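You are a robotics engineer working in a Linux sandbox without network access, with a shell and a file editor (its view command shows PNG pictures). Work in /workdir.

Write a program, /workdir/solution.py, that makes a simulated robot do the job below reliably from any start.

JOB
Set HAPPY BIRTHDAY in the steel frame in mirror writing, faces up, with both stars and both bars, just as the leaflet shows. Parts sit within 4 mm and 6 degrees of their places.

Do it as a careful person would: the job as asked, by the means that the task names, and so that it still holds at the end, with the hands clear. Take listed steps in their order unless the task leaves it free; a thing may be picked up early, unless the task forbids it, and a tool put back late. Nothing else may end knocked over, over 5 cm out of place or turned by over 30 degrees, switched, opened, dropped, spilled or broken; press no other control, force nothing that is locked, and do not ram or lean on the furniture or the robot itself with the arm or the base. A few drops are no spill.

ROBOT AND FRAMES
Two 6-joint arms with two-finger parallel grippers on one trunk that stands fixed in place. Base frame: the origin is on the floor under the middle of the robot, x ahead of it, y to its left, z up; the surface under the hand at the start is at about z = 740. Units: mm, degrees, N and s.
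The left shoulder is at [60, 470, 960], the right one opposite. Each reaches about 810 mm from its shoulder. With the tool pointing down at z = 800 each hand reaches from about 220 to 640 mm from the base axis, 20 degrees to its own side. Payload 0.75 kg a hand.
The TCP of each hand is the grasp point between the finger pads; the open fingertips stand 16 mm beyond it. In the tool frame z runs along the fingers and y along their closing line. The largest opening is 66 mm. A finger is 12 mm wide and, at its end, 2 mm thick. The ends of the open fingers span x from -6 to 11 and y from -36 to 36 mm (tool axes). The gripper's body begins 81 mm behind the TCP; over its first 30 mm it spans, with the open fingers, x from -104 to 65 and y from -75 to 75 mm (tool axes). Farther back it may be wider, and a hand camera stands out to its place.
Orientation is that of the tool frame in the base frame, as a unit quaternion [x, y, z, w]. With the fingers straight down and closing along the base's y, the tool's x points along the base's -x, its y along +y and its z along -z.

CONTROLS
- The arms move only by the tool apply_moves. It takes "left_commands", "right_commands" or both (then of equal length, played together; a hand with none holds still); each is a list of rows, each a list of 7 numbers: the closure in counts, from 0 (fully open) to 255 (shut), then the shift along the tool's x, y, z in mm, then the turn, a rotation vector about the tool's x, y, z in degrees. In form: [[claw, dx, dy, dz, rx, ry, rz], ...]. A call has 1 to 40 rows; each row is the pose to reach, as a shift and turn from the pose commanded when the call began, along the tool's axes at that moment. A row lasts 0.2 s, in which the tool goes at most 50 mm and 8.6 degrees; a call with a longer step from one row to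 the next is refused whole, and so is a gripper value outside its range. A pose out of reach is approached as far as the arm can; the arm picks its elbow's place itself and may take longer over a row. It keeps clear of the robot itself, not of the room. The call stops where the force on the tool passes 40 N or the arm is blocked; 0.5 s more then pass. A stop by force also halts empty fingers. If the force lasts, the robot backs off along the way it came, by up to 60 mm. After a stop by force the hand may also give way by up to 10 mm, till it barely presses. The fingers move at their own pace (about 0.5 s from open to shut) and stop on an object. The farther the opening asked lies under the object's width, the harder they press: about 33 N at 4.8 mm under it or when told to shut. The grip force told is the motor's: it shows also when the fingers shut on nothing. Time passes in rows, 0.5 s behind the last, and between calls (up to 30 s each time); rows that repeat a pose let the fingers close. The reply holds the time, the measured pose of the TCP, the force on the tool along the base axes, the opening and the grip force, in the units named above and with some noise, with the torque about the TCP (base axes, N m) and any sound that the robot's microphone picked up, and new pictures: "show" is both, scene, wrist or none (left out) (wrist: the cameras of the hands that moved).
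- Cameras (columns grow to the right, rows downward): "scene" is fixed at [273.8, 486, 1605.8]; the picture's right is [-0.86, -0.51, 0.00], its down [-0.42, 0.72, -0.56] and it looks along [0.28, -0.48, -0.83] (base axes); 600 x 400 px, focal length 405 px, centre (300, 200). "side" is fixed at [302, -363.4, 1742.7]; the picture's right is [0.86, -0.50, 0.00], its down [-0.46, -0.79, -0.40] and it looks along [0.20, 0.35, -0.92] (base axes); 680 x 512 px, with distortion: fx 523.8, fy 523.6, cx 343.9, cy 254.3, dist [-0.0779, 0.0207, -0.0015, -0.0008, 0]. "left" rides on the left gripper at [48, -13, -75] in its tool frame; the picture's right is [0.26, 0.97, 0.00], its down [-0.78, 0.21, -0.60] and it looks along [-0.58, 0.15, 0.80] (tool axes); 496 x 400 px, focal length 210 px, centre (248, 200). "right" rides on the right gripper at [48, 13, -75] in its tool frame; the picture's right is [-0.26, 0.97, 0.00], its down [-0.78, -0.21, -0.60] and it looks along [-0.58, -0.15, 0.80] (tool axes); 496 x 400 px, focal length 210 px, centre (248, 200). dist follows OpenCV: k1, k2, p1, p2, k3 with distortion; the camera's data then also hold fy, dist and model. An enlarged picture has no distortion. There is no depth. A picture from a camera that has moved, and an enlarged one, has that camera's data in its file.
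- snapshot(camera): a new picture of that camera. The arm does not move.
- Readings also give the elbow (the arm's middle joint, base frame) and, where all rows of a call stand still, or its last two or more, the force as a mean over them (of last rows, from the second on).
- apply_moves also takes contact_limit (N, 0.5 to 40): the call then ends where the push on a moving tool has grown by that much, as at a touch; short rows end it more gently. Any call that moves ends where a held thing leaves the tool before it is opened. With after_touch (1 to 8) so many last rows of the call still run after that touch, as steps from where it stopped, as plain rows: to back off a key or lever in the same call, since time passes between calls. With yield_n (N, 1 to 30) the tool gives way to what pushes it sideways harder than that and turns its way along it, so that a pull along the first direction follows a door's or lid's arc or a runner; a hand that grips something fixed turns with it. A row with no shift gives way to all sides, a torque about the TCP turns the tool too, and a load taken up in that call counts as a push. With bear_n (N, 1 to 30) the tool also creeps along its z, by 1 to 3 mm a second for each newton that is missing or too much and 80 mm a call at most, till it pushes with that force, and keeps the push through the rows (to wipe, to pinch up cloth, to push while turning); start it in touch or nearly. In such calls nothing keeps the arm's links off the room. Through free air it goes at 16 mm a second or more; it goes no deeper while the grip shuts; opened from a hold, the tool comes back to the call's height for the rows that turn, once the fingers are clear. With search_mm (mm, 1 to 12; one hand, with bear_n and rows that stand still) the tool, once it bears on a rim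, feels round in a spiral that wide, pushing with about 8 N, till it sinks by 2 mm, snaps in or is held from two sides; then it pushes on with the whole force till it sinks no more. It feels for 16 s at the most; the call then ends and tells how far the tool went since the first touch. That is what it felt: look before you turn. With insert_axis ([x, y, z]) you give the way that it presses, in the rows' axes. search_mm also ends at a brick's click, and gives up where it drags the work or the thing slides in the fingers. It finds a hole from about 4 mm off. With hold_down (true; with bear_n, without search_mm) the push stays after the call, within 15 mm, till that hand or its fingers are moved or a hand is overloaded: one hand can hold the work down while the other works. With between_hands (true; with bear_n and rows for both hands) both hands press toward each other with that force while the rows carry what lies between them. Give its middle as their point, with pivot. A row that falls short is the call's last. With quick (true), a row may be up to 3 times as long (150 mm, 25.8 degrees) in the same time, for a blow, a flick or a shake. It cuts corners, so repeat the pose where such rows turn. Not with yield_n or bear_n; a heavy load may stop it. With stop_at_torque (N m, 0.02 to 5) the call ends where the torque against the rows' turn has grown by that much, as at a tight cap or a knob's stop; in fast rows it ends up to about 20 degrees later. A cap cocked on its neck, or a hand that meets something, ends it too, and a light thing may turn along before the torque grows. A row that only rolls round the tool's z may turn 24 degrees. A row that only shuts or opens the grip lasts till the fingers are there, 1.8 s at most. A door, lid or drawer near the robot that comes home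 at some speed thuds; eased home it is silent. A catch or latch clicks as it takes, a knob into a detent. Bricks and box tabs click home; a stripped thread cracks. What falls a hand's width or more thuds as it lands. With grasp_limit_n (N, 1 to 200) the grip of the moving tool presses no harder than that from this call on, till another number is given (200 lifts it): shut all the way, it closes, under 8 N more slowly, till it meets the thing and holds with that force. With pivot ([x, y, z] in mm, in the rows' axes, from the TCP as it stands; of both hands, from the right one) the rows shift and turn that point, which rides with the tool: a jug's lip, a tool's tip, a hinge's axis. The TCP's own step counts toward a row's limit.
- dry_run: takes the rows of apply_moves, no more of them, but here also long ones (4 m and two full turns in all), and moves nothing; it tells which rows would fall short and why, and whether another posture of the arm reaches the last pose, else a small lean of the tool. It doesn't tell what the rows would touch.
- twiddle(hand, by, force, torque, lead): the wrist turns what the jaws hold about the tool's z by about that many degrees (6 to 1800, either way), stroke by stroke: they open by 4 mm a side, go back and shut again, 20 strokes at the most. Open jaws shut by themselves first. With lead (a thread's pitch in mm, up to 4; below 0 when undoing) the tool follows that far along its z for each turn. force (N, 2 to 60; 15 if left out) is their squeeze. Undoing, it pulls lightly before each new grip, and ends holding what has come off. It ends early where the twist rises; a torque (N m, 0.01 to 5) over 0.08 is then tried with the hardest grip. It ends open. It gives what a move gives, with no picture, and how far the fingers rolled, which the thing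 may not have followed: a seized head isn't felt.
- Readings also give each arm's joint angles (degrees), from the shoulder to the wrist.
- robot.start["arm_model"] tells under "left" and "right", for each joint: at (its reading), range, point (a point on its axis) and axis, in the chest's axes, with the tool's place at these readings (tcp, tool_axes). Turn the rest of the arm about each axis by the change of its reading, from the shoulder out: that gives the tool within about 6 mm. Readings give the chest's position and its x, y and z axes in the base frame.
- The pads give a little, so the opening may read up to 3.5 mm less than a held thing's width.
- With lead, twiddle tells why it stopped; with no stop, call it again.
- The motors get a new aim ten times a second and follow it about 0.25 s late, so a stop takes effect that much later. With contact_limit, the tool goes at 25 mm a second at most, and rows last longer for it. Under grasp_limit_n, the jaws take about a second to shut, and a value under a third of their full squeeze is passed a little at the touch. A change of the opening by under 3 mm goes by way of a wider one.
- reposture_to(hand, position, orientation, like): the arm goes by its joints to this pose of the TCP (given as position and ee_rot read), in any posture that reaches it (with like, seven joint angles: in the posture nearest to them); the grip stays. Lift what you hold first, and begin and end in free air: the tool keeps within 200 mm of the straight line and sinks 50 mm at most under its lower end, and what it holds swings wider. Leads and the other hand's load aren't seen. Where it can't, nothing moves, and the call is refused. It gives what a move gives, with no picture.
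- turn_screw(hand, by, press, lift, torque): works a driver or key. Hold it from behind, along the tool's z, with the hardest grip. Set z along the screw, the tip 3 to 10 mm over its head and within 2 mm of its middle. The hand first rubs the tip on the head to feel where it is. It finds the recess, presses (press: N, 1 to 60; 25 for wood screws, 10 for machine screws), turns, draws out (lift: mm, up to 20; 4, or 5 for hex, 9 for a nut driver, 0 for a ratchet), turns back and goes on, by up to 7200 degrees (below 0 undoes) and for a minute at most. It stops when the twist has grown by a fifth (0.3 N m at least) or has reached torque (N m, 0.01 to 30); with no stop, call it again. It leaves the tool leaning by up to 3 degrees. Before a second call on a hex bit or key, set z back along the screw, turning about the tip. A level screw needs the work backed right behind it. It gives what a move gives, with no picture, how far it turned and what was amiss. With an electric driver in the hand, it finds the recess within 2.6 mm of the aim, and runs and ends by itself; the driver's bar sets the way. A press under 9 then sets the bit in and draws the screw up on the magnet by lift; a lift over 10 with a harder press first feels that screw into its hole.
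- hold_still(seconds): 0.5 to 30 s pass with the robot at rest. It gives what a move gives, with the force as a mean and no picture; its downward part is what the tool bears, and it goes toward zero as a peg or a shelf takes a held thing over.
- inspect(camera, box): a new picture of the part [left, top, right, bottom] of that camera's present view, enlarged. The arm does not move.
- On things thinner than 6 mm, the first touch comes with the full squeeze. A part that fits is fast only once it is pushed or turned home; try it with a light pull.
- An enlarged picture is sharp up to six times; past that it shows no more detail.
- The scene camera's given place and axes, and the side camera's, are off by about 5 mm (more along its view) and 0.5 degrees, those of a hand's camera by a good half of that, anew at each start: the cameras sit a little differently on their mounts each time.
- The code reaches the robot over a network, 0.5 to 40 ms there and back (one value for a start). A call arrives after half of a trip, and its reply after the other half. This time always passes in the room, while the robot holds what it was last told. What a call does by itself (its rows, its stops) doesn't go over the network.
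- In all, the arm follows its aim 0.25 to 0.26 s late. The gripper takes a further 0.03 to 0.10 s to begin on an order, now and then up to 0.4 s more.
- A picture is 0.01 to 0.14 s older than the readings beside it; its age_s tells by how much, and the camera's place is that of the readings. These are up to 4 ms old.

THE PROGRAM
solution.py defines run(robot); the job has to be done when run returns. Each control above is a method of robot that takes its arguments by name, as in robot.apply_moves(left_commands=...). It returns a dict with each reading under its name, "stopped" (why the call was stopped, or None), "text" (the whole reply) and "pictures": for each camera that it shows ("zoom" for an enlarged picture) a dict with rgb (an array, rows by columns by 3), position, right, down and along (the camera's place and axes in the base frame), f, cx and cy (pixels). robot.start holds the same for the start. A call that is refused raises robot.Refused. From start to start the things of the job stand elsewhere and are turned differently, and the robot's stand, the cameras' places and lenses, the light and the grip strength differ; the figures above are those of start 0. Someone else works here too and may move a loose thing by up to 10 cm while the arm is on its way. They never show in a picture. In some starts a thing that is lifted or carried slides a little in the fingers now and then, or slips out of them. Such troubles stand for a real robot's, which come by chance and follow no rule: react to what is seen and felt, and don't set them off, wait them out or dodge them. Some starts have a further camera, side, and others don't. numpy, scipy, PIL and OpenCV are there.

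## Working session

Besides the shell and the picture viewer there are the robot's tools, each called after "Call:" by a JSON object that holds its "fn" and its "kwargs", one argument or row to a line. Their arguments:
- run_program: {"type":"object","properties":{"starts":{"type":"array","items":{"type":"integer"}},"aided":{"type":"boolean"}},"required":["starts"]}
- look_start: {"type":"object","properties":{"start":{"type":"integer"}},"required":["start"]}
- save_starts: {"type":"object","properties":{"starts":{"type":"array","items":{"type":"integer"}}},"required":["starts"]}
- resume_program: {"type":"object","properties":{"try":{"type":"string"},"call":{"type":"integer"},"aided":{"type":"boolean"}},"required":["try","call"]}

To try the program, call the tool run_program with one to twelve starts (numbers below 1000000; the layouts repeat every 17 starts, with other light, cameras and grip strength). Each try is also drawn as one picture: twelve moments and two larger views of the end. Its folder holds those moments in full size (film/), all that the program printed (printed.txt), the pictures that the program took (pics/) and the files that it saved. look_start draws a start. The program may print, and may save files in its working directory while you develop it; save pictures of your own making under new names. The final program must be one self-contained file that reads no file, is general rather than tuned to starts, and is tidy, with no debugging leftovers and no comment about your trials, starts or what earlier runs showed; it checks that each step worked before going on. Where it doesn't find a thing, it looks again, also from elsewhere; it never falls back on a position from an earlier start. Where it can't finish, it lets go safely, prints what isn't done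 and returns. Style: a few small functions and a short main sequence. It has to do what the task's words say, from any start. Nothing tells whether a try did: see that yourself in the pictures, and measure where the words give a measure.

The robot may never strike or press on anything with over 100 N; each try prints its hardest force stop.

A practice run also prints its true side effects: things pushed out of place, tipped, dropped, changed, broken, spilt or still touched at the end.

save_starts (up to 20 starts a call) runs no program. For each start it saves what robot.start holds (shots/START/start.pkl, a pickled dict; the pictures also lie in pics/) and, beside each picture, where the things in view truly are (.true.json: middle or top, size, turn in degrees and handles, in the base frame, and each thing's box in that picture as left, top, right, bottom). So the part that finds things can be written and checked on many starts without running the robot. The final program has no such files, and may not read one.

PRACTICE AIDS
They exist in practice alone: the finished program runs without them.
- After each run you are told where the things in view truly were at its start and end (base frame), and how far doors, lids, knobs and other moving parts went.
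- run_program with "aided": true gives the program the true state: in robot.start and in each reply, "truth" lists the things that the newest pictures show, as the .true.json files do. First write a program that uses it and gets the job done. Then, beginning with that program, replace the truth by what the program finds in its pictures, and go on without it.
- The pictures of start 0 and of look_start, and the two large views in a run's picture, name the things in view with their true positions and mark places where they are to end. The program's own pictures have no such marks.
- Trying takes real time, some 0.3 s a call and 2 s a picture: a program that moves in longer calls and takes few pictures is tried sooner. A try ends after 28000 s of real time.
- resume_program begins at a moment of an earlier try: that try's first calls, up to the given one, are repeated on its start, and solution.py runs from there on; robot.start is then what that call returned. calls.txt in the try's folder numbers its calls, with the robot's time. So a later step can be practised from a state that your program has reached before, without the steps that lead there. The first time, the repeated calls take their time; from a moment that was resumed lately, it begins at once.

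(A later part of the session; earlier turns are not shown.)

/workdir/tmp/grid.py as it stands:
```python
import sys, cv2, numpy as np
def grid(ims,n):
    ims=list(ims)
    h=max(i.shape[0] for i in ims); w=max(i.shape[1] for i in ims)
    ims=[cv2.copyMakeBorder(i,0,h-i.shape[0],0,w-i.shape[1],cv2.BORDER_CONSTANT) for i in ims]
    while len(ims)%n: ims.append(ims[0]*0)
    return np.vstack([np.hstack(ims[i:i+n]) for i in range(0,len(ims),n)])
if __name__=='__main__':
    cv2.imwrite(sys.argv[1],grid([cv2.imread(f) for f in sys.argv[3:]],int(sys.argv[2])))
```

```bash
cd /workdir; for s in 6 15 17 18 20 21; do echo "== $s"; grep -n -v -e ' miss ' runs/020_start$s/log.txt | sed 's/  */ /g; s/\[ /[/g' | awk '/grasp blue/{p=1} p{print}' | head -42 | cut -c1-210; done
```

```text
== 6
736:grasp blue [653.4 -307.83 769. -179.75 11.99 -173.06] [17.26 56.04 -37.51 -8.63 57.18 12.55]
738: settled 0 [0.9 0.37 -0.15 0.09 -0.35 -0.44]
739:gripped blue 13.1 [-0. -0.94 0.15 1.62 -0. 0. ] t 536.5
743: measure blue [-0.17 -1.08 0.02 -1. 0.47 -0.09] 0.96 
744: [v051_blue ]
745: align right frame [2.37 -2.71 2.26 0.8 4.12 -1.63] 0.92
746: [v052_fram ]
747: hover blue [-3.04 15.27 60.07 -0.13 1.25 -1.03] F [-2.7 -7. -1.2] w 13.1
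750: settled 2 [-0.34 -0.85 -1.07 -0.13 0.18 -0.04]
753: settled 1 [-1.08 -1.33 -0.27 -0.36 0.31 0.06]
754: steered blue [-6.6 -48.05 14.77 0.27 0.4 -0.06] F [2.2 7.8 -1.4] w 13.2
755: slid blue [-4.14 -35.37 12.08 -0.6 -0.84 0.55] F [-7.2 -8.7 0.4] w 13.1
756: slid blue [-4.79 -37.13 5.03 -0.8 3.96 0.98] F [-1.6 8.6 -3. ] w 13.1
757: slid blue [-3.36 -37.43 9.52 -0.48 5.55 1.44] F [1.1 13.9 -4.2] w 13.2
758: slid blue [-2.79 -35.67 1.77 -0.33 0.86 1.12] F [-4.6 -0.9 0.8] w 13.1
759: relaxed blue [-3.15 -36.02 1.77 -0.33 0.85 1.24] F [-0.1 -1.9 -0.4] w 13.1
762: align right frame [3. 1.42 5.47 0.65 4.82 -0.91] 0.99
763: measure * [-0.23 -0.84 0. 0. 0. -0.05] 1.0 0.99
764: measure Y [-0.2 -0.8 -0. 0. 0. 0.07] 1.0 0.98
765: measure P [-0.18 -0.64 0. 0. 0. 0.05] 1.0 0.96
766: measure P [-0.16 -0.64 0. 0. 0. 0.06] 1.0 0.96
767: measure A [-0.11 -0.72 0. 0. 0. 0.03] 1.0 0.96
768: measure H [-0.06 -0.75 0. 0. 0. -0. ] 1.0 0.94
769: measure * [0.03 -0.89 -0. 0. 0. -0.08] 1.0 0.97
770: measure B [0.01 -1.33 -0. 0. 0. -0.03] 0.79 0.7
771: measure I [0.01 -1.22 -0. 0. 0. -0.08] 0.98 0.87
772: measure R [-0.09 -1.29 -0. 0. 0. -0.17] 0.97 0.9
773: measure T [-0.19 -1.22 0. 0. 0. -0.13] 0.98 0.95
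774: measure H [-0.26 -1.41 0. 0. 0. -0.11] 0.98 0.93
775: measure D [-0.35 -1.12 0. 0. 0. -0.37] 0.99 0.93
776: measure A [-0.38 -1.23 0. 0. 0. -0.1 ] 0.95 0.92
777: measure Y [0.42 -1.42 0. 0. 0. -0.64] 0.97 0.9
778: measure blue [3.42 -2.67 -0. 0. 0. -1.49] 0.74 
779: [v053_blue ]
780: ends 0.48
781: [v054_review ]
782:REVIEW *(1.0 -0.8 0) Y(1.4 -0.8 0) P(1.7 -0.6 -0) P(1.6 -0.6 0) A(1.7 -0.7 -0) H(2.1 -0.8 -0) *(2.4 -0.9 -0) brown(1.0 0.0 0) B(1.1 -1.3 1) I(0.4 -1.2 -0) R(0.5 -1.3 -1) T(0.1 -1.2 -0) H(-0.0 -1.4 -0) D(-0.
785:THE END
== 15
758:grasp blue [644.12 -326.95 769. -179.22 13.93 -168.87] [15.23 55.93 -36.82 -8.03 59.56 8.46]
760: settled 0 [0.54 -0.54 0.3 -0.07 -0.16 -0.26]
761:gripped blue 12.9 [-0. -0.43 -0.3 3.79 -0. 0. ] t 554.6
764: measure blue [-0.71 -0.18 -3.35 -0.87 0.59 0.24] 0.98 
765: [v053_blue ]
766: align right frame [10.28 0.7 7.31 4.4 2.13 -2.33] 0.21
767: [v054_fram ]
768: align right frame [1.02 -2.5 -0.38 3.96 2.09 -0.6 ] 0.91
769: [v055_fram ]
770: hover blue [-4.87 8.24 50.43 -0.83 1.44 1.28] F [-2.5 -5.6 -1.2] w 12.9
772: settled 1 [-0.47 -0.3 -2.7 -0.35 0.3 0.25]
774: settled 0 [0.53 -1.06 -1.5 -0.21 -0.05 -0.21]
775: steered blue [-6.06 -48.23 16. -0.09 0.2 0.21] F [-2.4 -4.4 3.9] w 12.9
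776: slid blue [-4.16 -32.06 14.89 -0.37 -0.65 0.47] F [-10.2 -12.3 5.5] w 13.0
777: slid blue [-4.79 -33.85 7.97 -0.45 4.29 0.64] F [-5.1 2.1 1.1] w 12.9
778: slid blue [-2.96 -33.81 9.5 -0.4 5.98 1.04] F [0.7 10.6 -4.3] w 12.9
779: slid blue [-3. -32.63 2.22 -0.25 1.26 1.02] F [-4.3 -2.5 3.2] w 12.9
780: relaxed blue [-2.88 -32.8 2.12 -0.36 1.26 1.02] F [-1.7 -3.5 -1. ] w 12.9
783: align right frame [8.56 1.64 6.83 3.86 1.93 -1.31] 0.97
784: measure * [0.08 -0.95 0. 0. 0. 0.02] 1.0 0.99
785: measure Y [0.06 -0.89 -0. 0. 0. 0.02] 1.0 0.98
786: measure P [0.07 -0.75 -0. 0. 0. 0.2 ] 1.0 0.97
787: measure P [0.07 -0.75 -0. 0. 0. 0.12] 1.0 0.97
788: measure A [0.11 -0.77 -0. 0. 0. -0.01] 1.0 0.96
789: measure H [0.14 -0.87 0. 0. 0. -0.07] 1.0 0.94
790: measure * [0.15 -1.03 -0. 0. 0. -0.08] 1.0 0.96
791: measure B [-0.26 -1.49 0. 0. 0. 0.29] 0.79 0.72
792: measure I [-0.45 -1.35 0. 0. 0. -0.15] 1.0 0.87
793: measure R [-0.46 -1.43 0. 0. 0. -0.19] 0.99 0.9
794: measure T [-0.53 -1.32 0. 0. 0. 0.15] 1.0 0.94
795: measure H [-0.49 -1.4 -0. 0. 0. 0.21] 0.98 0.92
796: measure D [-0.48 -1.1 0. 0. 0. 0.35] 1.0 0.93
797: measure A [-0.48 -1.14 0. 0. 0. 0.21] 0.99 0.91
798: measure Y [-0.39 -1.33 0. 0. 0. 0.15] 0.97 0.87
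799: measure blue [3.63 -2.82 0. 0. 0. 3.58] 0.89 
800: [v056_blue ]
801: ends 0.55
802: [v057_review ]
803:REVIEW *(0.9 -0.9 0) Y(1.2 -0.9 -0) P(1.5 -0.7 -0) P(1.4 -0.7 0) A(1.5 -0.8 -0) H(1.8 -0.9 -0) *(2.4 -1.0 -0) brown(1.1 0.0 0) B(0.2 -1.5 1) I(-0.6 -1.4 -0) R(-0.6 -1.4 -1) T(-1.1 -1.3 -0) H(-1.2 -1.4 -0) D
806:THE END
== 17
730:grasp blue [660.93 -342.18 769. -179.59 15.99 -176.12] [12.51 55.95 -36.85 1.46 57.54 9.21]
733: settled 1 [-0.92 -0.71 1.06 -0.07 0.1 -0.13]
734:gripped blue 13.0 [0. 0.97 -1.06 6.09 -0. 0. ] t 533.0
738: measure blue [0.26 0.75 -2.43 -0.94 0.67 -0.82] 0.95 
739: [v047_blue ]
740: align right frame [0.16 -6. 7.1 -0.14 -4.12 0.74] 0.4
741: [v048_fram ]
742: align right frame [-7.8 -6.17 6.9 -0.11 -3.5 0.62] 0.94
743: [v049_fram ]
744: hover blue [-2.43 7.3 63.4 -0.86 1.5 1.01] F [-4.4 -9.1 -1.4] w 13.0
747: settled 2 [-1.86 0.24 -0.82 0.12 0.3 0.31]
750: settled 1 [-1.16 -0.78 -1.91 -0.29 0.29 0.01]
751: steered blue [-5.88 -50.52 16.41 0.3 0.29 -0.01] F [1. 2. 1.8] w 13.0
752: slid blue [-8.26 -31.94 15.23 -0.16 -0.11 0.27] F [-6.2 -8.5 1.5] w 13.0
753: slid blue [-10. -30.7 8.65 -0.15 4.96 0.6 ] F [0.9 6.9 -1.2] w 13.0
754: slid blue [0.11 -29.74 8.16 -0.14 5.05 0.73] F [1.8 8.1 -2.1] w 13.0
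755: slid blue [0.93 -29.86 8. -0.28 0.61 0.16] F [-9.9 -13.6 11.4] w 13.8
756: slid blue [0.33 -28.38 4.27 0.07 0.57 0.39] F [-5. -7.1 16.7] w 13.7
757: relaxed blue [0.43 -28.69 4.37 0.07 0.59 0.28] F [-0.5 -0.9 1.5] w 13.7
760: align right frame [-9.01 -5.64 7.36 -1.06 -3.95 -0.84] 0.64
761: [v050_fram ]
762: align right frame [1.1 -6.8 7.61 -0.52 -4.81 -0.47] 1.0
763: measure * [-0.1 -0.45 0. 0. 0. -0.06] 1.0 0.98
764: measure Y [-0.04 -0.36 0. 0. 0. 0.03] 1.0 0.98
765: measure P [-0. -0.18 0. 0. 0. 0.13] 1.0 0.98
766: measure P [-0.02 -0.17 -0. 0. 0. 0.05] 1.0 0.96
767: measure A [-0.01 -0.17 0. 0. 0. 0.11] 0.99 0.95
768: measure H [-0.02 -0.22 -0. 0. 0. 0.16] 1.0 0.93
769: measure * [-0.08 -0.35 -0. 0. 0. -0. ] 1.0 0.98
770: measure B [-0.49 -0.9 0. 0. 0. 0. ] 0.79 0.71
771: measure I [-1.17 -0.78 0. 0. 0. -0.17] 1.0 0.89
772: measure R [-1.28 -0.87 -0. 0. 0. 0.11] 1.0 0.91
773: measure T [-1.29 -0.79 -0. 0. 0. -0.07] 1.0 0.96
774: measure H [-1.29 -0.95 0. 0. 0. -0.09] 1.0 0.96
775: measure D [-1.09 -0.9 0. 0. 0. -0.07] 1.0 0.91
776: measure A [-0.64 -0.95 0. 0. 0. -0.06] 1.0 0.94
777: measure Y [-0.33 -1.1 0. 0. 0. -0.03] 1.0 0.89
778: measure blue [-3.73 -4.34 0. 0. 0. 2.97] 0.69 
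779: [v051_blue ]
780: ends 0.73
781: [v052_review ]
782:REVIEW *(0.2 -0.5 0) Y(0.4 -0.4 -0) P(0.6 -0.2 -0) P(0.5 -0.2 0) A(0.5 -0.2 0) H(0.6 -0.2 0) *(0.9 -0.4 0) brown(0.7 0.0 -1) B(-0.1 -0.9 1) I(-1.3 -0.8 0) R(-1.3 -0.9 -0) T(-1.6 -0.8 0) H(-1.7 -0.9 -0) D(-1
== 18
734:grasp blue [645.04 -364.84 769. 180. 10. 167.64] [12.43 56.04 -37.58 -7. 63.25 27.89]
739: settled 3 [0.55 0.69 0.74 -0.14 0. 0.26]
740:gripped blue 13.1 [-0. -0.39 -0.74 -0.03 0. -0. ] t 536.8
743: measure blue [1.38 0.46 -0.02 -1.01 0.42 0.8 ] 0.98 
744: [v052_blue ]
745: align right frame [-1.43 -4.84 2.68 1.13 1.22 -0.18] 0.94
746: [v053_fram ]
747: hover blue [-1.56 12.47 57.28 -0.92 0.54 1.4 ] F [-3. -7.4 -0.1] w 13.1
749: settled 1 [0.57 -1.57 -2.82 -0.57 0.2 -0.13]
751: settled 0 [-0.58 1.19 -0.88 0.33 0.01 -0.05]
752: steered blue [-3.8 -47.41 15.39 0.06 -0.33 0.05] F [-2.5 -3.8 1.8] w 13.1
753: slid blue [-8.36 -34.24 14.58 -0.44 0.19 0.33] F [-7.8 -7.9 1.9] w 13.1
754: slid blue [-10.13 -35.2 8.12 -0.65 5.22 0.72] F [-0.7 8.4 -1.8] w 13.1
755: slid blue [0.33 -35.08 8.03 -0.78 5.45 0.62] F [-0.6 10.3 -4.7] w 13.1
756: slid blue [1.11 -34. 2.29 -0.46 0.52 0.59] F [-5.8 -6.6 2.8] w 13.1
757: relaxed blue [0.96 -34.13 2.19 -0.47 0.62 0.71] F [-0.7 -2.1 -1.3] w 13.1
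760: align right frame [2.65 -1.52 5.71 1.59 1.32 -0.34] 0.98
761: measure * [0.05 -0.57 0. 0. 0. -0.03] 1.0 0.99
762: measure Y [0.08 -0.53 0. 0. 0. -0. ] 1.0 0.98
763: measure P [0.14 -0.39 -0. 0. 0. 0.21] 1.0 0.97
764: measure P [0.13 -0.39 0. 0. 0. -0.03] 1.0 0.97
765: measure A [0.14 -0.42 0. 0. 0. -0.06] 1.0 0.96
766: measure H [0.12 -0.49 0. 0. 0. 0.1 ] 1.0 0.93
767: measure * [0.03 -0.6 0. 0. 0. 0.01] 1.0 0.96
768: measure B [-0.34 -1.01 0. 0. 0. 0.04] 0.84 0.72
769: measure I [-0.27 -0.87 -0. 0. 0. 0.31] 1.0 0.88
770: measure R [-0.28 -0.98 0. 0. 0. -0.18] 0.96 0.9
771: measure T [-0.25 -0.84 0. 0. 0. 0.15] 0.98 0.93
772: measure H [-0.29 -0.99 0. 0. 0. 0.18] 0.98 0.9
773: measure D [-0.19 -0.7 0. 0. 0. 0.13] 0.98 0.9
774: measure A [0.05 -0.84 0. 0. 0. -0.12] 0.95 0.89
775: measure Y [-0.07 -0.95 0. 0. 0. 0.07] 0.97 0.87
776: measure blue [-0.76 -2.04 0. 0. 0. -0.13] 0.43 
777: [v054_blue ]
778: ends 0.52
779: measure blue [0.53 -0.15 0. 0. 0. -0.16] 0.56 
780: [v055_blue ]
781: ends 0.52
782: measure blue [0.9 0.88 0. 0. 0. -1.87] 0.44 
783: [v056_blue ]
784: ends 0.0
785: [v057_review ]
== 20
727:grasp blue [644.44 -326.25 769. 179.38 13.95 171.18] [14.83 55.93 -36.94 -6.06 60.48 26.75]
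730: settled 1 [1.14 -0.82 0.51 0.14 -0.1 0.18]
731:gripped blue 12.9 [-0. -1.25 -0.51 3.88 0. -0. ] t 537.1
734: measure blue [-0.53 -1.32 -3.21 -0.46 0.25 1.17] 0.97 
735: [v045_blue ]
736: align right frame [-1.53 5.81 2.37 2.55 -1.52 1.02] 0.91
737: [v046_fram ]
738: hover blue [-13.15 13.75 57.7 0.16 0.77 2.67] F [-3.9 -8.9 -0.3] w 12.9
741: settled 2 [-0.55 -0.13 0.58 -0.1 0.24 0.09]
744: settled 1 [-1.7 0.55 -1.73 -0.13 0.12 0.31]
745: steered blue [-4.63 -47.46 16.23 0.11 0.14 -0.31] F [-0.9 -4.5 -0.6] w 12.9
746: slid blue [-7.12 -33.09 15.35 -0.33 0.05 0.26] F [-6.5 -8.1 2.4] w 12.9
747: slid blue [-7.73 -32.92 8.48 -0.34 4.8 1.02] F [0.4 7.5 -2.7] w 12.9
748: slid blue [-0.26 -33.37 8.5 -0.36 5.5 1. ] F [1.3 11.5 -4.7] w 12.9
749: slid blue [0.31 -33.23 2.72 -0.23 0.66 0.92] F [-5.5 -5.4 2.3] w 12.9
750: slid blue [0.05 -32.97 1.62 -0.11 0.43 0.89] F [-4.1 -0.7 5.4] w 12.9
751: relaxed blue [0.17 -33.26 1.62 -0.11 0.43 0.89] F [0. 1.3 -0.9] w 12.9
754: align right frame [2.65 0.58 2.5 1.55 -1.58 0.33] 1.0
755: measure * [-0.36 -0.71 -0. 0. 0. 0.16] 1.0 0.97
756: measure Y [-0.46 -0.54 0. 0. 0. 0.15] 1.0 0.97
757: measure P [-0.52 -0.36 0. 0. 0. 0.12] 1.0 0.96
758: measure P [-0.54 -0.32 0. 0. 0. 0.23] 1.0 0.95
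759: measure A [-0.51 -0.32 0. 0. 0. 0.24] 0.99 0.94
760: measure H [-0.52 -0.28 0. 0. 0. 0.35] 1.0 0.93
761: measure * [-0.45 -0.35 0. 0. 0. 0.21] 1.0 0.97
762: measure B [-0.73 -0.83 0. 0. 0. -0.01] 0.79 0.72
763: measure I [-0.62 -0.73 0. 0. 0. 0.04] 1.0 0.87
764: measure R [-0.62 -0.83 0. 0. 0. 0.33] 0.99 0.89
765: measure T [-0.7 -0.8 -0. 0. 0. 0.19] 1.0 0.94
766: measure H [-0.75 -1. 0. 0. 0. 0.62] 0.98 0.9
767: measure D [-0.7 -0.79 0. 0. 0. 0.22] 0.99 0.91
768: measure A [-0.66 -0.96 0. 0. 0. 0.16] 0.96 0.91
769: measure Y [-0.02 -1.14 0. 0. 0. 0.05] 0.97 0.87
770: measure blue [0.62 -2.27 0. 0. 0. -1.33] 0.87 
771: [v047_blue ]
772: ends 0.48
773: [v048_review ]
774:REVIEW *(0.2 -0.7 0) Y(0.4 -0.5 0) P(0.6 -0.4 -0) P(0.6 -0.3 0) A(0.6 -0.3 0) H(0.7 -0.3 0) *(1.2 -0.4 0) brown(0.9 0.0 0) B(-0.1 -0.8 0) I(-0.6 -0.7 -0) R(-0.6 -0.8 -0) T(-1.0 -0.8 0) H(-1.0 -1.0 0) D(-1.0
777:THE END
== 21
726:grasp blue [660.46 -334.08 769. -179.41 13.96 -171.59] [13.13 57.01 -39.1 -0.51 58.99 5.53]
731: settled 3 [0.12 -0.35 -0.73 -0.02 -0.25 -0.16]
732:gripped blue 13.1 [0. -0.06 0.73 3.72 -0. 0. ] t 546.0
735: measure blue [1.32 -0.8 0.05 -1.1 0.58 -0.02] 0.98 
736: [v044_blue ]
737: align right frame [-3.9 -6.37 1.86 0.17 -1.53 0.77] 0.96
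738: [v045_fram ]
739: hover blue [-1.54 12.19 62.44 -0.84 1.63 0.82] F [-3. -6.3 -1.1] w 13.1
742: settled 2 [-0.97 1.37 0.46 0.24 0.3 0.36]
744: settled 0 [-0.18 -1.33 -1.81 -0.31 -0. 0.06]
745: steered blue [-6.46 -49.7 16.3 -0.05 0.31 -0.06] F [0.4 0.9 1.6] w 13.1
746: slid blue [-8.05 -33.41 15.48 -0.29 0.31 0.64] F [-6.1 -6.3 2.6] w 13.1
747: slid blue [-9.77 -32.71 9.09 -0.28 5.14 0.96] F [-0.6 7.7 -2.8] w 13.1
748: slid blue [0.8 -32.38 8.3 -0.16 5.13 1.08] F [0.3 8.1 -3.6] w 13.1
749: slid blue [1.45 -32.63 1.99 -0.17 0.3 0.76] F [-5.9 -6.3 1.6] w 13.1
750: relaxed blue [1.75 -32.79 2.49 -0.17 0.2 0.63] F [-2.9 -3.8 -1.8] w 13.1
753: align right frame [1.15 -4.74 3.85 -0.28 -2.07 0.37] 1.0
754: measure * [0.15 -0.65 -0. 0. 0. -0.01] 1.0 0.98
755: measure Y [0.2 -0.59 -0. 0. 0. -0.06] 1.0 0.98
756: measure P [0.2 -0.45 0. 0. 0. -0.06] 1.0 0.97
757: measure P [0.22 -0.44 -0. 0. 0. 0.07] 1.0 0.98
758: measure A [0.2 -0.44 -0. 0. 0. -0.02] 1.0 0.97
759: measure H [0.14 -0.51 0. 0. 0. 0.07] 1.0 0.94
760: measure * [0.14 -0.64 0. 0. 0. 0.04] 1.0 0.97
761: measure B [0.15 -1. -0. 0. 0. 0.02] 0.79 0.74
762: measure I [0.16 -0.87 -0. 0. 0. -0.11] 1.0 0.89
763: measure R [0.14 -0.96 0. 0. 0. -0.23] 1.0 0.91
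764: measure T [0.12 -0.86 -0. 0. 0. 0.04] 1.0 0.95
765: measure H [0.09 -1. 0. 0. 0. -0.1 ] 1.0 0.93
766: measure D [0.23 -0.76 0. 0. 0. 0.02] 1.0 0.93
767: measure A [0.31 -0.85 0. 0. 0. 0.04] 1.0 0.92
768: measure Y [0.4 -1.11 0. 0. 0. -0.13] 1.0 0.86
769: measure blue [-0.87 -2.21 0. 0. 0. 0.01] 0.94 
770: [v046_blue ]
771: ends 0.65
772: [v047_review ]
773:REVIEW *(0.4 -0.6 0) Y(0.9 -0.6 -0) P(1.2 -0.5 -0) P(1.2 -0.4 0) A(1.2 -0.4 0) H(1.4 -0.5 0) *(2.0 -0.6 -0) brown(1.0 0.0 -0) B(0.7 -1.0 1) I(0.2 -0.9 -0) R(0.2 -1.0 -0) T(-0.2 -0.9 -0) H(-0.3 -1.0 -0) D(-0
776:THE END
```

```bash
cd /workdir; python3 tmp/grid.py tmp/g1.png 3 runs/020_start6/v053_blue.jpg runs/020_start15/v056_blue.jpg runs/020_start17/v051_blue.jpg runs/020_start18/v054_blue.jpg runs/020_start20/v047_blue.jpg runs/020_start21/v046_blue.jpg; python3 tmp/grid.py tmp/g2.png 3 runs/020_start6/v052_fram.jpg runs/020_start15/v055_fram.jpg runs/020_start17/v049_fram.jpg runs/020_start18/v053_fram.jpg runs/020_start20/v046_fram.jpg runs/020_start21/v045_fram.jpg
```

```text
(no output)
```

View /workdir/tmp/g1.png

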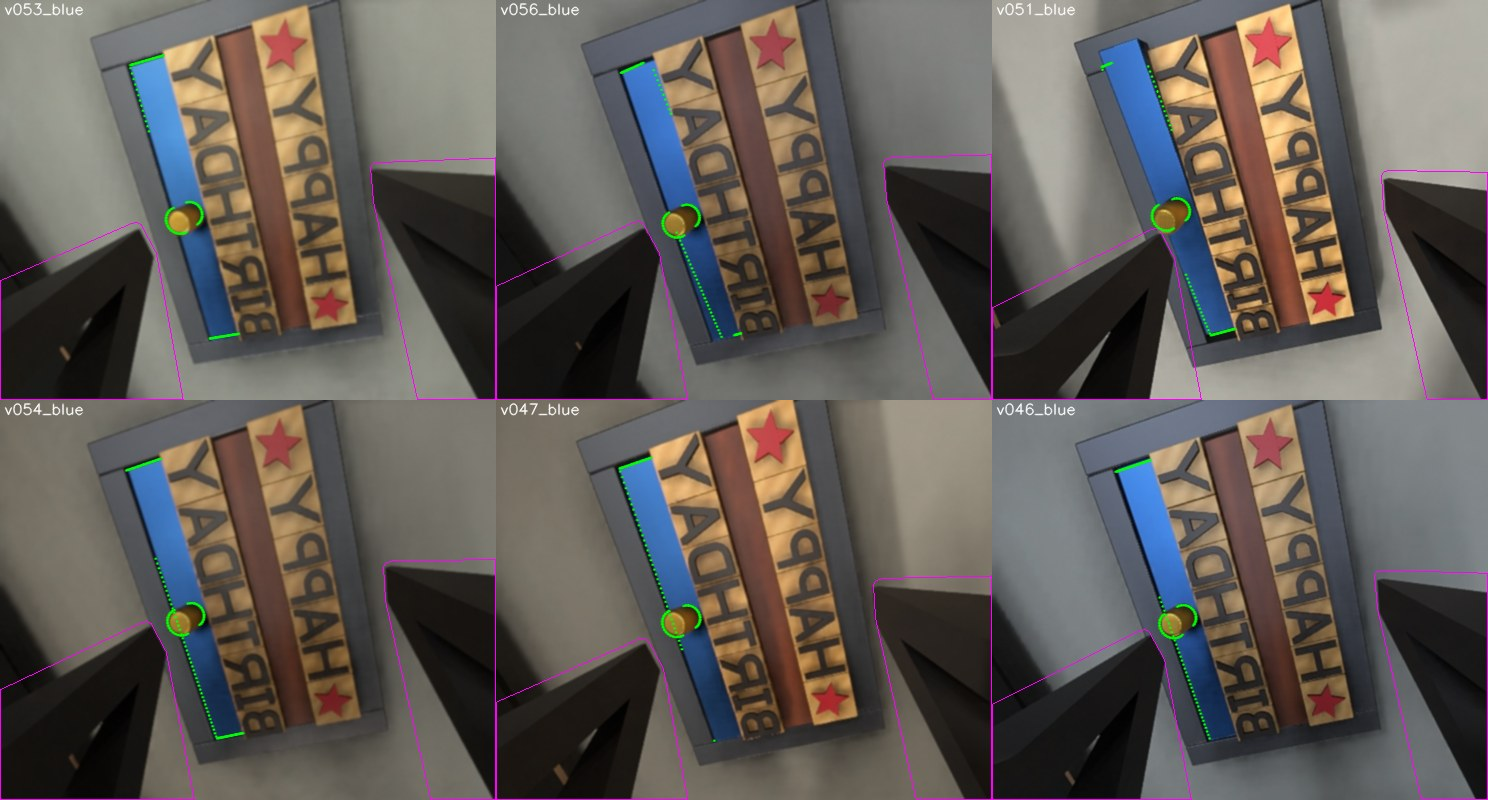

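View /workdir/tmp/g2.png

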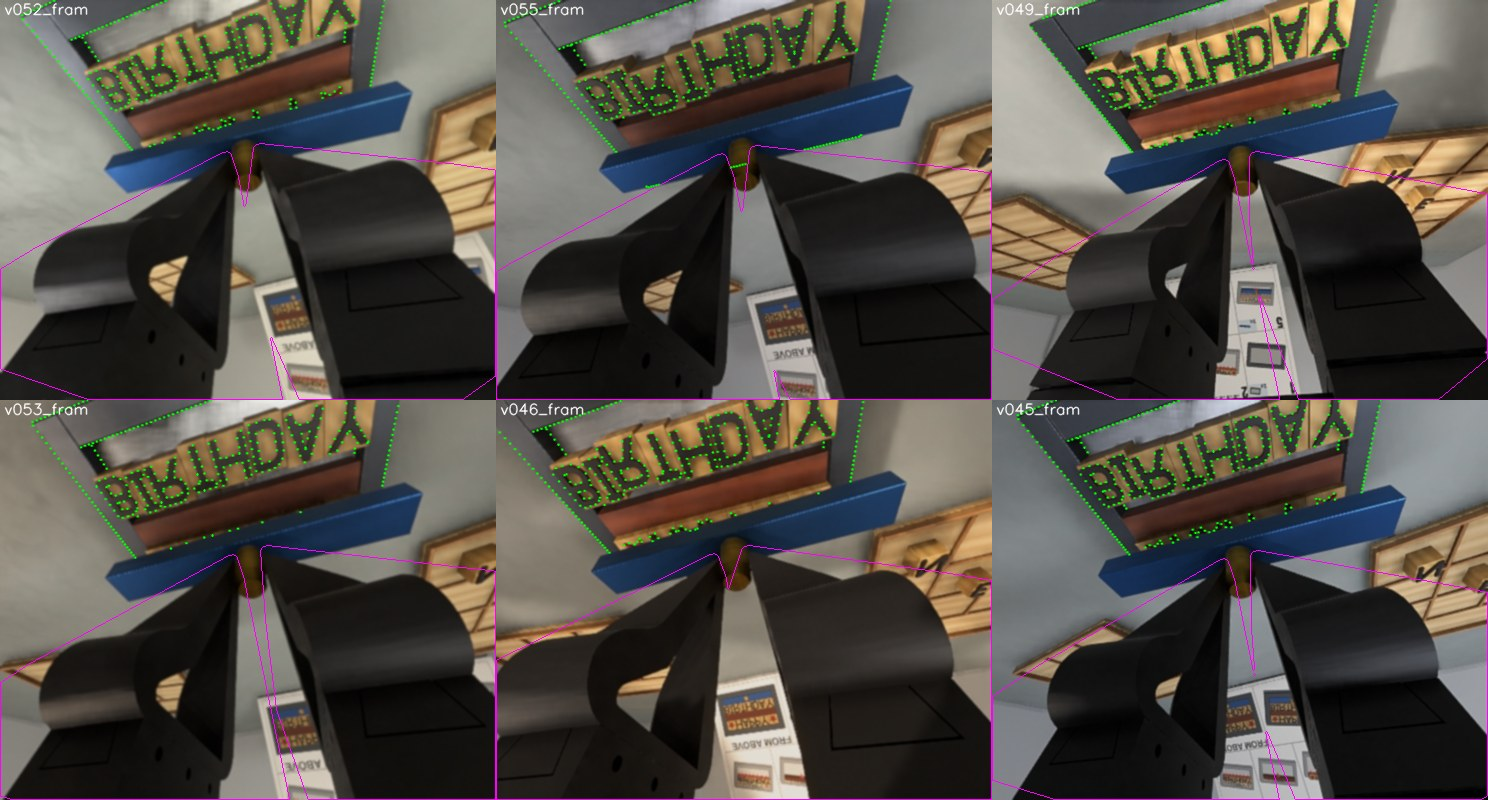

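```bash
cd /workdir; grep -n -v -e ' miss ' runs/020_start17/log.txt | sed 's/  */ /g; s/\[ /[/g' | awk -F: '$1>782' | head -40 | cut -c1-200; grep -h -e LOST -e 'gripped blue' runs/01[3-9]_start*/log.txt runs/020*/log.txt | cut -c1-150 | head -60; grep -l 'LOST' runs/*/log.txt
```

```text
784: align right frame [-8.5 -2.62 6.23 0.04 -4.42 0.55] 0.7
785: [v053_fram ]
786: align right frame [-14.83 -1.32 5.67 -0.76 -6.07 3.11] 0.79
787: [v054_fram ]
788: align right frame [-8.5 -2.62 6.23 0.04 -4.42 0.55] 0.7
789: [v055_fram ]
790: measure blue [-1.28 3.77 0. 0. 0. -0.57] 0.79 
791: [v056_blue ]
792: ends 0.9
793:grasp blue [310.56 -10.95 771. -180. 10. -176.55] [61.88 44.62 -16.24 -3.44 58.91 63.41]
797: settled 2 [0.88 0.96 -0.78 0.01 0.23 -0.06]
798:gripped blue 13.0 [-0. -0.94 0.78 0.23 -0. 0. ] t 574.2
799: TEXT stopped in row 6 (right hand): the held thing left the tool; the commanded pose is now the measured one
800: STOPPED stopped in row 6 (right hand): the held thing left the tool; the commanded pose is now the measured one
801:LOST blue [309.89 -14.77 791.9 -0.69 -0.46 -86.67] t 576.1
802:TROUBLE the blue slipped out
804: align right frame [-13.16 -4.02 6.05 -1.76 -5.1 0.01] 0.79
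805: [v057_fram ]
806: align right frame [1.16 -7.57 6.84 -0.58 -5.12 -0.55] 1.0
807: measure * [0.03 -0.17 0. 0. 0. 0.04] 1.0 0.97
808: measure Y [-0.02 -0.16 0. 0. 0. -0.03] 1.0 0.98
809: measure P [-0.04 -0.19 0. 0. 0. -0.01] 1.0 0.97
810: measure P [-0.07 -0.2 0. 0. 0. 0.13] 1.0 0.96
811: measure A [-0.13 -0.17 -0. 0. 0. -0.18] 1.0 0.95
812: measure H [-0.17 -0.2 0. 0. 0. -0.02] 1.0 0.95
813: measure * [-0.22 -0.25 -0. 0. 0. -0.03] 1.0 0.98
814: measure B [-0.1 0.05 0. 0. 0. 0.2 ] 0.95 0.79
815: measure I [0.58 0.04 -0. 0. 0. 0.58] 1.0 0.9
816: measure R [0.64 -0.04 0. 0. 0. 0.39] 1.0 0.91
817: measure T [0.2 -0.12 0. 0. 0. -0.35] 1.0 0.95
818: measure H [-0.14 -0.04 -0. 0. 0. 0.04] 1.0 0.95
819: measure D [-0.08 0.03 0. 0. 0. -0.12] 1.0 0.95
820: measure A [-0.01 -0.04 0. 0. 0. 0.02] 1.0 0.95
821: measure Y [0.07 -0.03 0. 0. 0. -0.05] 1.0 0.89
822: [v058_review ]
823:REVIEW *(0.2 -0.6 0) Y(0.4 -0.5 -0) P(0.6 -0.4 -0) P(0.4 -0.4 0) A(0.4 -0.3 0) H(0.4 -0.4 0) *(0.6 -0.6 0) brown(0.7 0.0 -1) B(-0.2 -0.9 1) I(-0.7 -0.7 1) R(-0.7 -0.9 -0) T(-1.4 -0.9 -0) H(-1.9 -1
825: align right frame [0.94 -2.43 8.26 0.38 -5.19 -0.75] 1.0
826: [v059_seek ]
827: bar blue [233.42 -18.4 750. 0. 0. -92.61] 0.82 0.93
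828: measure blue [0.81 -0.69 -4.01 -10.67 -0.57 -0.07] 0.51 
gripped blue 13.0 [-0.   -0.19  0.84] t 561.0
LOST blue [ 495.63 -179.81  800.97    0.41   -0.43  -90.76] t 564.0
gripped blue 13.1 [ 0.    0.42 -0.8 ] t 564.4
gripped blue 13.3 [-0.   -0.36 -0.83] t 534.2
LOST blue [ 567.53 -261.88  792.17    1.29    0.83  -94.44] t 536.3
gripped blue 13.2 [ 0.   -0.07 -0.66] t 597.6
gripped blue 13.1 [0.   0.93 0.08] t 531.8
gripped blue 12.9 [-0.   -0.15  0.37] t 567.1
gripped blue 13.0 [-0.   -0.97 -1.03  7.86 -0.    0.  ] t 568.8
gripped blue 12.9 [-0.   -0.68 -1.    5.84 -0.   -0.  ] t 565.4
gripped blue 13.0 [-0.   -0.62 -0.6   1.92  0.    0.  ] t 525.8
gripped blue 13.2 [-0.   -1.34 -0.94  3.73 -0.    0.  ] t 514.0
gripped blue 12.9 [ 0.    1.18 -0.6   4.14  0.   -0.  ] t 501.9
gripped blue 13.3 [-0.   -0.5  -0.39  3.77 -0.    0.  ] t 601.0
gripped blue 12.9 [-0.   -0.43 -0.3   3.79 -0.    0.  ] t 554.6
gripped blue 13.0 [ 0.    0.97 -1.06  6.09 -0.    0.  ] t 533.0
gripped blue 13.0 [-0.   -0.94  0.78  0.23 -0.    0.  ] t 574.2
LOST blue [309.89 -14.77 791.9   -0.69  -0.46 -86.67] t 576.1
gripped blue 13.1 [-0.   -0.39 -0.74 -0.03  0.   -0.  ] t 536.8
gripped blue 12.9 [-0.   -1.25 -0.51  3.88  0.   -0.  ] t 537.1
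gripped blue 13.1 [ 0.   -0.06  0.73  3.72 -0.    0.  ] t 546.0
gripped blue 13.1 [-0.   -0.94  0.15  1.62 -0.    0.  ] t 536.5
runs/013_start11/log.txt
runs/013_start14/log.txt
runs/020_start17/log.txt
```

```bash
cd /workdir; ls runs/020_start17/ | head -80 | tr '\n' ' '; ls runs/020_start17/pics | wc -l; ls runs/020_start17/pics | sed -n '150,200p' | tr '\n' ' '; grep -n . runs/020_start17/calls.txt | sed -n '1,5p'; wc -l runs/020_start17/calls.txt
```

```text
calls.log calls.txt film film.png log.txt moves.pkl pics printed.txt solution.py v001_brown.jpg v002_brown.jpg v003_brown.jpg v004_blue.jpg v005_fram.jpg v006_fram.jpg v007_fram.jpg v008_fram.jpg v009_review.jpg v010_fram.jpg v011_review.jpg v012_fram.jpg v013_review.jpg v014_fram.jpg v015_review.jpg v016_review.jpg v017_fram.jpg v018_review.jpg v019_fram.jpg v020_review.jpg v021_fram.jpg v022_review.jpg v023_brown.jpg v024_brown.jpg v025_fram.jpg v026_brown.jpg v027_review.jpg v028_brown.jpg v029_review.jpg v030_fram.jpg v031_review.jpg v032_fram.jpg v033_review.jpg v034_fram.jpg v035_review.jpg v036_fram.jpg v037_review.jpg v038_fram.jpg v039_review.jpg v040_fram.jpg v041_review.jpg v042_fram.jpg v043_review.jpg v044_fram.jpg v045_review.jpg v046_blue.jpg v047_blue.jpg v048_fram.jpg v049_fram.jpg v050_fram.jpg v051_blue.jpg v052_review.jpg v053_fram.jpg v054_fram.jpg v055_fram.jpg v056_blue.jpg v057_fram.jpg v058_review.jpg v059_seek.jpg v060_blue.jpg v061_seek.jpg v062_seek.jpg v063_blue.jpg v064_seek.jpg v065_blue.jpg v066_seek.jpg v067_blue.jpg v068_blue.jpg v069_seek.jpg v070_blue.jpg v071_blue.jpg 702
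251_zoom.png 260_left.json 260_left.png 261_zoom.json 261_zoom.png 263_right.json 263_right.png 271_right.json 271_right.png 272_zoom.json 272_zoom.png 279_right.json 279_right.png 280_zoom.json 280_zoom.png 281_right.json 281_right.png 291_right.json 291_right.png 292_zoom.json 292_zoom.png 299_right.json 299_right.png 300_zoom.json 300_zoom.png 303_left.json 303_left.png 311_left.json 311_left.png 312_zoom.json 312_zoom.png 322_left.json 322_left.png 323_zoom.json 323_zoom.png 324_left.json 324_left.png 331_left.json 331_left.png 332_zoom.json 332_zoom.png 341_left.json 341_left.png 342_zoom.json 342_zoom.png 343_left.json 343_left.png 348_left.json 348_left.png 349_zoom.json 349_zoom.png 1:1 7.2 s apply_moves
2:2 11.8 s apply_moves
3:3 14.0 s apply_moves
4:4 14.2 s inspect
5:5 16.9 s apply_moves
694 runs/020_start17/calls.txt
```

```bash
cd /workdir; d=runs/020_start17; python3 tmp/grid.py tmp/g1.png 3 $d/v053_fram.jpg $d/v054_fram.jpg $d/v056_blue.jpg $d/v058_review.jpg $d/v059_seek.jpg $d/v060_blue.jpg; grep -n -A12 'gripped blue' $d/log.txt | head -5; grep -n -B2 -A4 'left the tool' $d/calls.log | cut -c1-250; for r in 013_start11 013_start14; do grep -B4 -A2 'left the tool' runs/$r/calls.log runs/$r/log.txt 2>/dev/null | cut -c1-250; done
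```

```text
734:gripped blue 13.0 [ 0.    0.97 -1.06  6.09 -0.    0.  ] t 533.0
735-     right miss [ -2.36  -1.29 -13.5   -0.38   1.03  -0.13] dq [-0.02  1.22  0.11 -0.18 -0.25  0.16] way [ 1. -1. -1. -1.  1.  1.] t 534.8
736-     right miss [-1.39 -0.26 -2.11 -0.16  0.57  0.12] dq [ 0.01  0.29 -0.24 -0.01  0.54 -0.1 ] way [ 1. -1. -1. -1.  1.  1.] t 535.9
737-     right miss [ 2.56 -2.57 11.25  0.42 -1.47  0.58] dq [ 0.   -1.82  1.31 -1.21 -0.58 -0.05] way [ 1.  1. -1. -1.  1.  1.] t 539.7
738-  measure blue [ 0.26  0.75 -2.43 -0.94  0.67 -0.82] 0.95 
320-573.1 right cmd [317.8  -12.87 794.84] off [-1.3   1.87 -4.74 -0.21 -0.54  0.18] F [3.7 8.8 0. ] w 29.5
321-574.2 right cmd [317.8  -12.87 794.84] off [-0.6   0.87 -4.44 -0.32 -0.31  0.07] F [2.  4.4 0. ] w 13.0
322:576.1 right cmd [319.68 -10.79 843.79] off [ -3.38  -2.71 -11.69  -1.23   0.32   0.08] F [0.6 1.4 0.6] w 0.0 stopped in row 6 (right hand): the held thing left the tool; the commanded pose is now the measured one
323-580.6 right cmd [371.53 -19.99 877.77] off [-2.53  1.89 -8.37 -0.5   0.33  0.74] F [ 5.1  7.6 -1.4] w 65.7
324-583.1 right cmd [287.07  -0.47 909.2 ] off [ 3.33 -3.83 -7.8  -0.3   0.13 -0.05] F [ 5.3  6.9 -0.1] w 65.7
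325-585.1 right cmd [362.03  -4.23 902.36] off [-4.03 -1.57  0.84  0.05  0.22 -0.12] F [-5.5 -6.8 -0.2] w 65.7
326-588.5 right cmd [ 401.24 -328.03  902.9 ] off [-0.94  4.93 -2.7   0.75  0.61  0.06] F [ 5.5  3.  -0.8] w 65.7
runs/013_start11/log.txt-     right miss [-0.12 -1.53 -2.11 -0.1   0.2  -0.02] dq [-0.13  0.2  -0.03  0.02  0.04 -0.13] way [-1. -1.  1. -1.  1. -1.] t 558.7
runs/013_start11/log.txt-     right miss [-0.35 -0.03  0.69  0.1  -0.11  0.03] dq [-0.01 -0.27  0.43  0.05 -0.3  -0.01] way [ 1. -1.  1. -1. -1.  1.] t 559.9
runs/013_start11/log.txt-   settled 4 [ 0.19 -0.05 -0.84 -0.11  0.13 -0.02]
runs/013_start11/log.txt-gripped blue 13.0 [-0.   -0.19  0.84] t 561.0
runs/013_start11/log.txt:  STOPPED stopped in row 12 (right hand): the held thing left the tool; the commanded pose is now the measured one
runs/013_start11/log.txt-LOST blue [ 495.63 -179.81  800.97    0.41   -0.43  -90.76] t 564.0
runs/013_start11/log.txt-TROUBLE the blue slipped out
runs/013_start14/log.txt-     right miss [-0.77 -0.03 -2.44  0.16  0.25  0.19] dq [-0.07  0.19  0.08  0.32 -0.07 -0.37] way [-1. -1.  1. -1. -1. -1.] t 531.9
runs/013_start14/log.txt-     right miss [-0.27 -0.03 -0.84  0.17  0.25  0.07] dq [-0.08  0.17 -0.21  0.31  0.24 -0.27] way [ 1. -1. -1. -1.  1.  1.] t 533.0
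runs/013_start14/log.txt-   settled 2 [ 0.36 -0.03  0.83 -0.17 -0.26 -0.06]
runs/013_start14/log.txt-gripped blue 13.3 [-0.   -0.36 -0.83] t 534.2
runs/013_start14/log.txt:  STOPPED stopped in row 8 (right hand): the held thing left the tool; the commanded pose is now the measured one
runs/013_start14/log.txt-LOST blue [ 567.53 -261.88  792.17    1.29    0.83  -94.44] t 536.3
runs/013_start14/log.txt-TROUBLE the blue slipped out
```

View /workdir/tmp/g1.png

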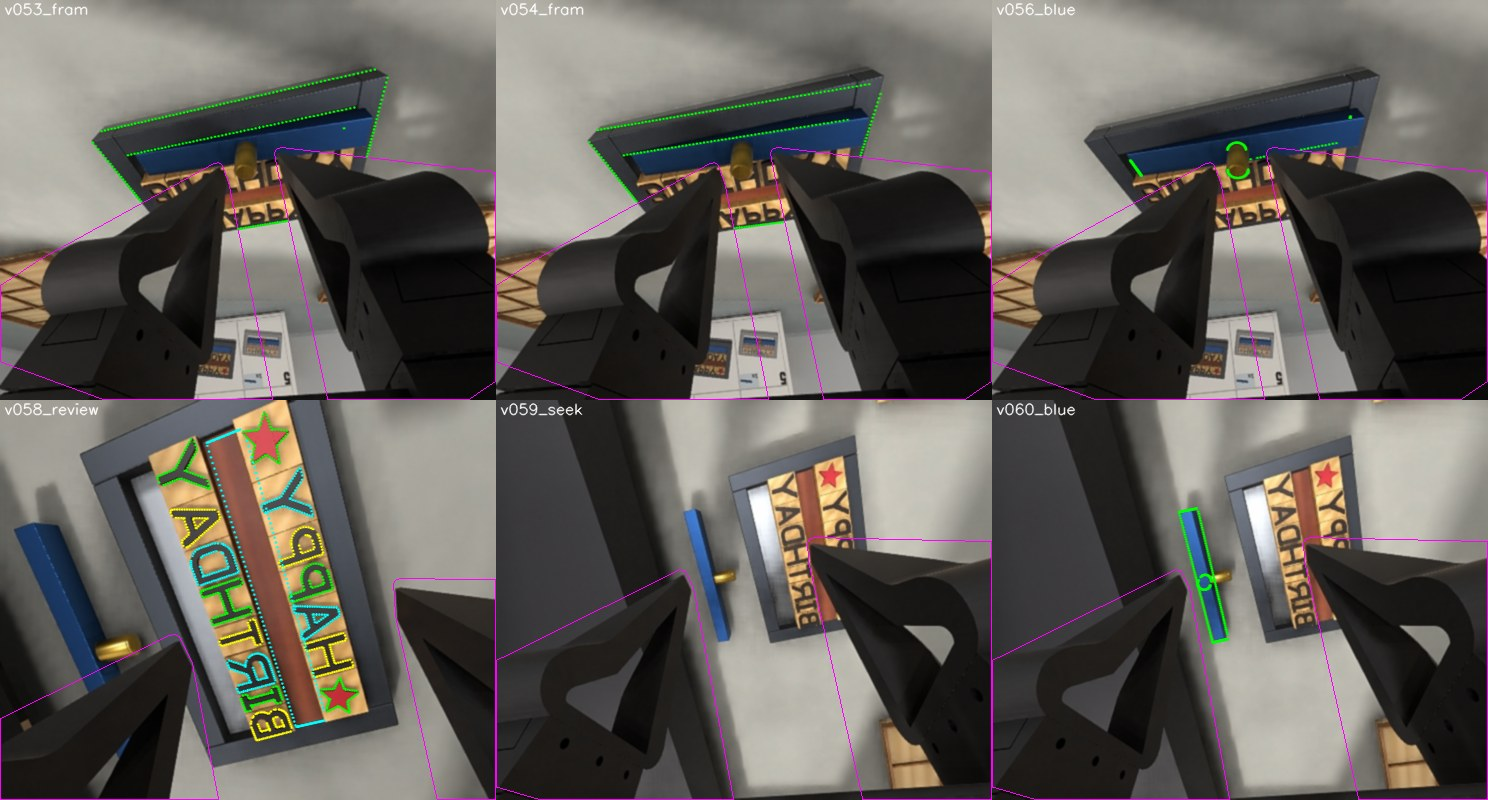

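```bash
cd /workdir; cat dev/tools.py dev/vt.py dev/x1.py; for s in 6 15 17 18 20 21; do ls runs/020_start$s/pics | grep zoom.png | sort -n | tail -2 | tr '\n' ' '; grep refound runs/020_start$s/log.txt | grep frame | tail -1; done; cat runs/020_start6/pics/$(ls runs/020_start6/pics | grep zoom.json | sort -n | tail -1)
```

```text
import json, cv2, numpy as np, glob, os, sys
sys.path.insert(0,'/workdir/tmp')
from grid import grid
np.set_printoptions(precision=2,suppress=True,linewidth=200)
def load(f):
    f=f.replace('.png','')
    p={k:(np.array(v) if isinstance(v,list) else v) for k,v in json.load(open(f+'.json')).items()}
    p['rgb']=cv2.imread(f+'.png')[...,::-1].copy(); return p
def project(pic,P):
    d=np.asarray(P,float)-pic['position']
    z=d@pic['along']
    return np.stack([pic['cx']+pic['f']*(d@pic['right'])/z,pic['cy']+pic['f']*(d@pic['down'])/z],-1)
def rectify(pic,c,yaw,w,h,k):
    a=np.radians(yaw); ex=np.array([np.cos(a),np.sin(a),0]); ey=np.array([-ex[1],ex[0],0])
    u,v=np.meshgrid((np.arange(int(w*k))+.5)/k-w/2,h/2-(np.arange(int(h*k))+.5)/k)
    uv=project(pic,np.array(c)+u[...,None]*ex+v[...,None]*ey).astype(np.float32)-.5
    return cv2.remap(pic['rgb'],uv[...,0],uv[...,1],cv2.INTER_CUBIC)
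def save(f,im): cv2.imwrite(f,np.ascontiguousarray(im[...,::-1]))
def peaks(prof,k,off,n=12,thr=.15):
    from scipy.signal import find_peaks
    from scipy.ndimage import gaussian_filter1d
    g=np.linalg.norm(gaussian_filter1d(prof.astype(float),1.0,axis=0,order=1),axis=-1)
    i,_=find_peaks(g,height=g.max()*thr)
    return [(round(float((j+.5+(g[j-1]-g[j+1])/(2*(g[j-1]-2*g[j]+g[j+1])))/k-off),2),int(g[j]*k)) for j in i]
import sys, pickle, time; sys.path.insert(0,'/workdir/dev'); sys.path.insert(0,'/workdir/tmp')
from grid import grid
import numpy as np, cv2
np.set_printoptions(precision=2,suppress=True,linewidth=200)
log=print
for f in ('p1','p2','p3'): exec(open(f'/workdir/dev/{f}.py').read())
def overlay(view,outline,solids=(),im=None,col=(0,255,0)):
    if im is None:
        im=np.clip(np.exp(view.log)-25,0,255).astype(np.uint8)
        cv2.drawContours(im,cv2.findContours(view.covered,cv2.RETR_LIST,cv2.CHAIN_APPROX_NONE)[0],-1,(255,0,255),1)
    _,px,n,_=silhouette(view,outline,solids)
    for u in px: cv2.circle(im,(int(u[0]*16),int(u[1]*16)),11,col,-1,cv2.LINE_AA,4)
    return im
def save(f,im): cv2.imwrite(f,np.ascontiguousarray(im[...,::-1]))
import json
def load(path):
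    d=json.load(open(path.replace('.png','.json'))); d['rgb']=cv2.imread(path)[...,::-1]; return d
def forme(): return []
379_zoom.png 400_zoom.png refound frame [326.01 -40.79 750.     0.     0.   -97.1 ]
399_zoom.png 416_zoom.png refound frame [323.33 -64.68 750.     0.     0.   -98.53]
402_zoom.png 411_zoom.png refound frame [343.99 -15.27 750.     0.     0.   -89.23]
396_zoom.png 398_zoom.png refound frame [326.81 -27.89 750.     0.     0.   -99.23]
386_zoom.png 407_zoom.png refound frame [337.55 -16.48 750.     0.     0.   -94.17]
384_zoom.png 406_zoom.png refound frame [329.15 -52.25 750.     0.     0.   -98.45]
{"position": [342.6, -27.0, 958.1], "right": [0.9457, -0.3251, -0.0028], "down": [-0.3078, -0.8983, 0.3136], "along": [-0.1044, -0.2957, -0.9495], "f": 362.3, "cx": 257.5, "cy": 283.0, "age_s": 0.034}
```

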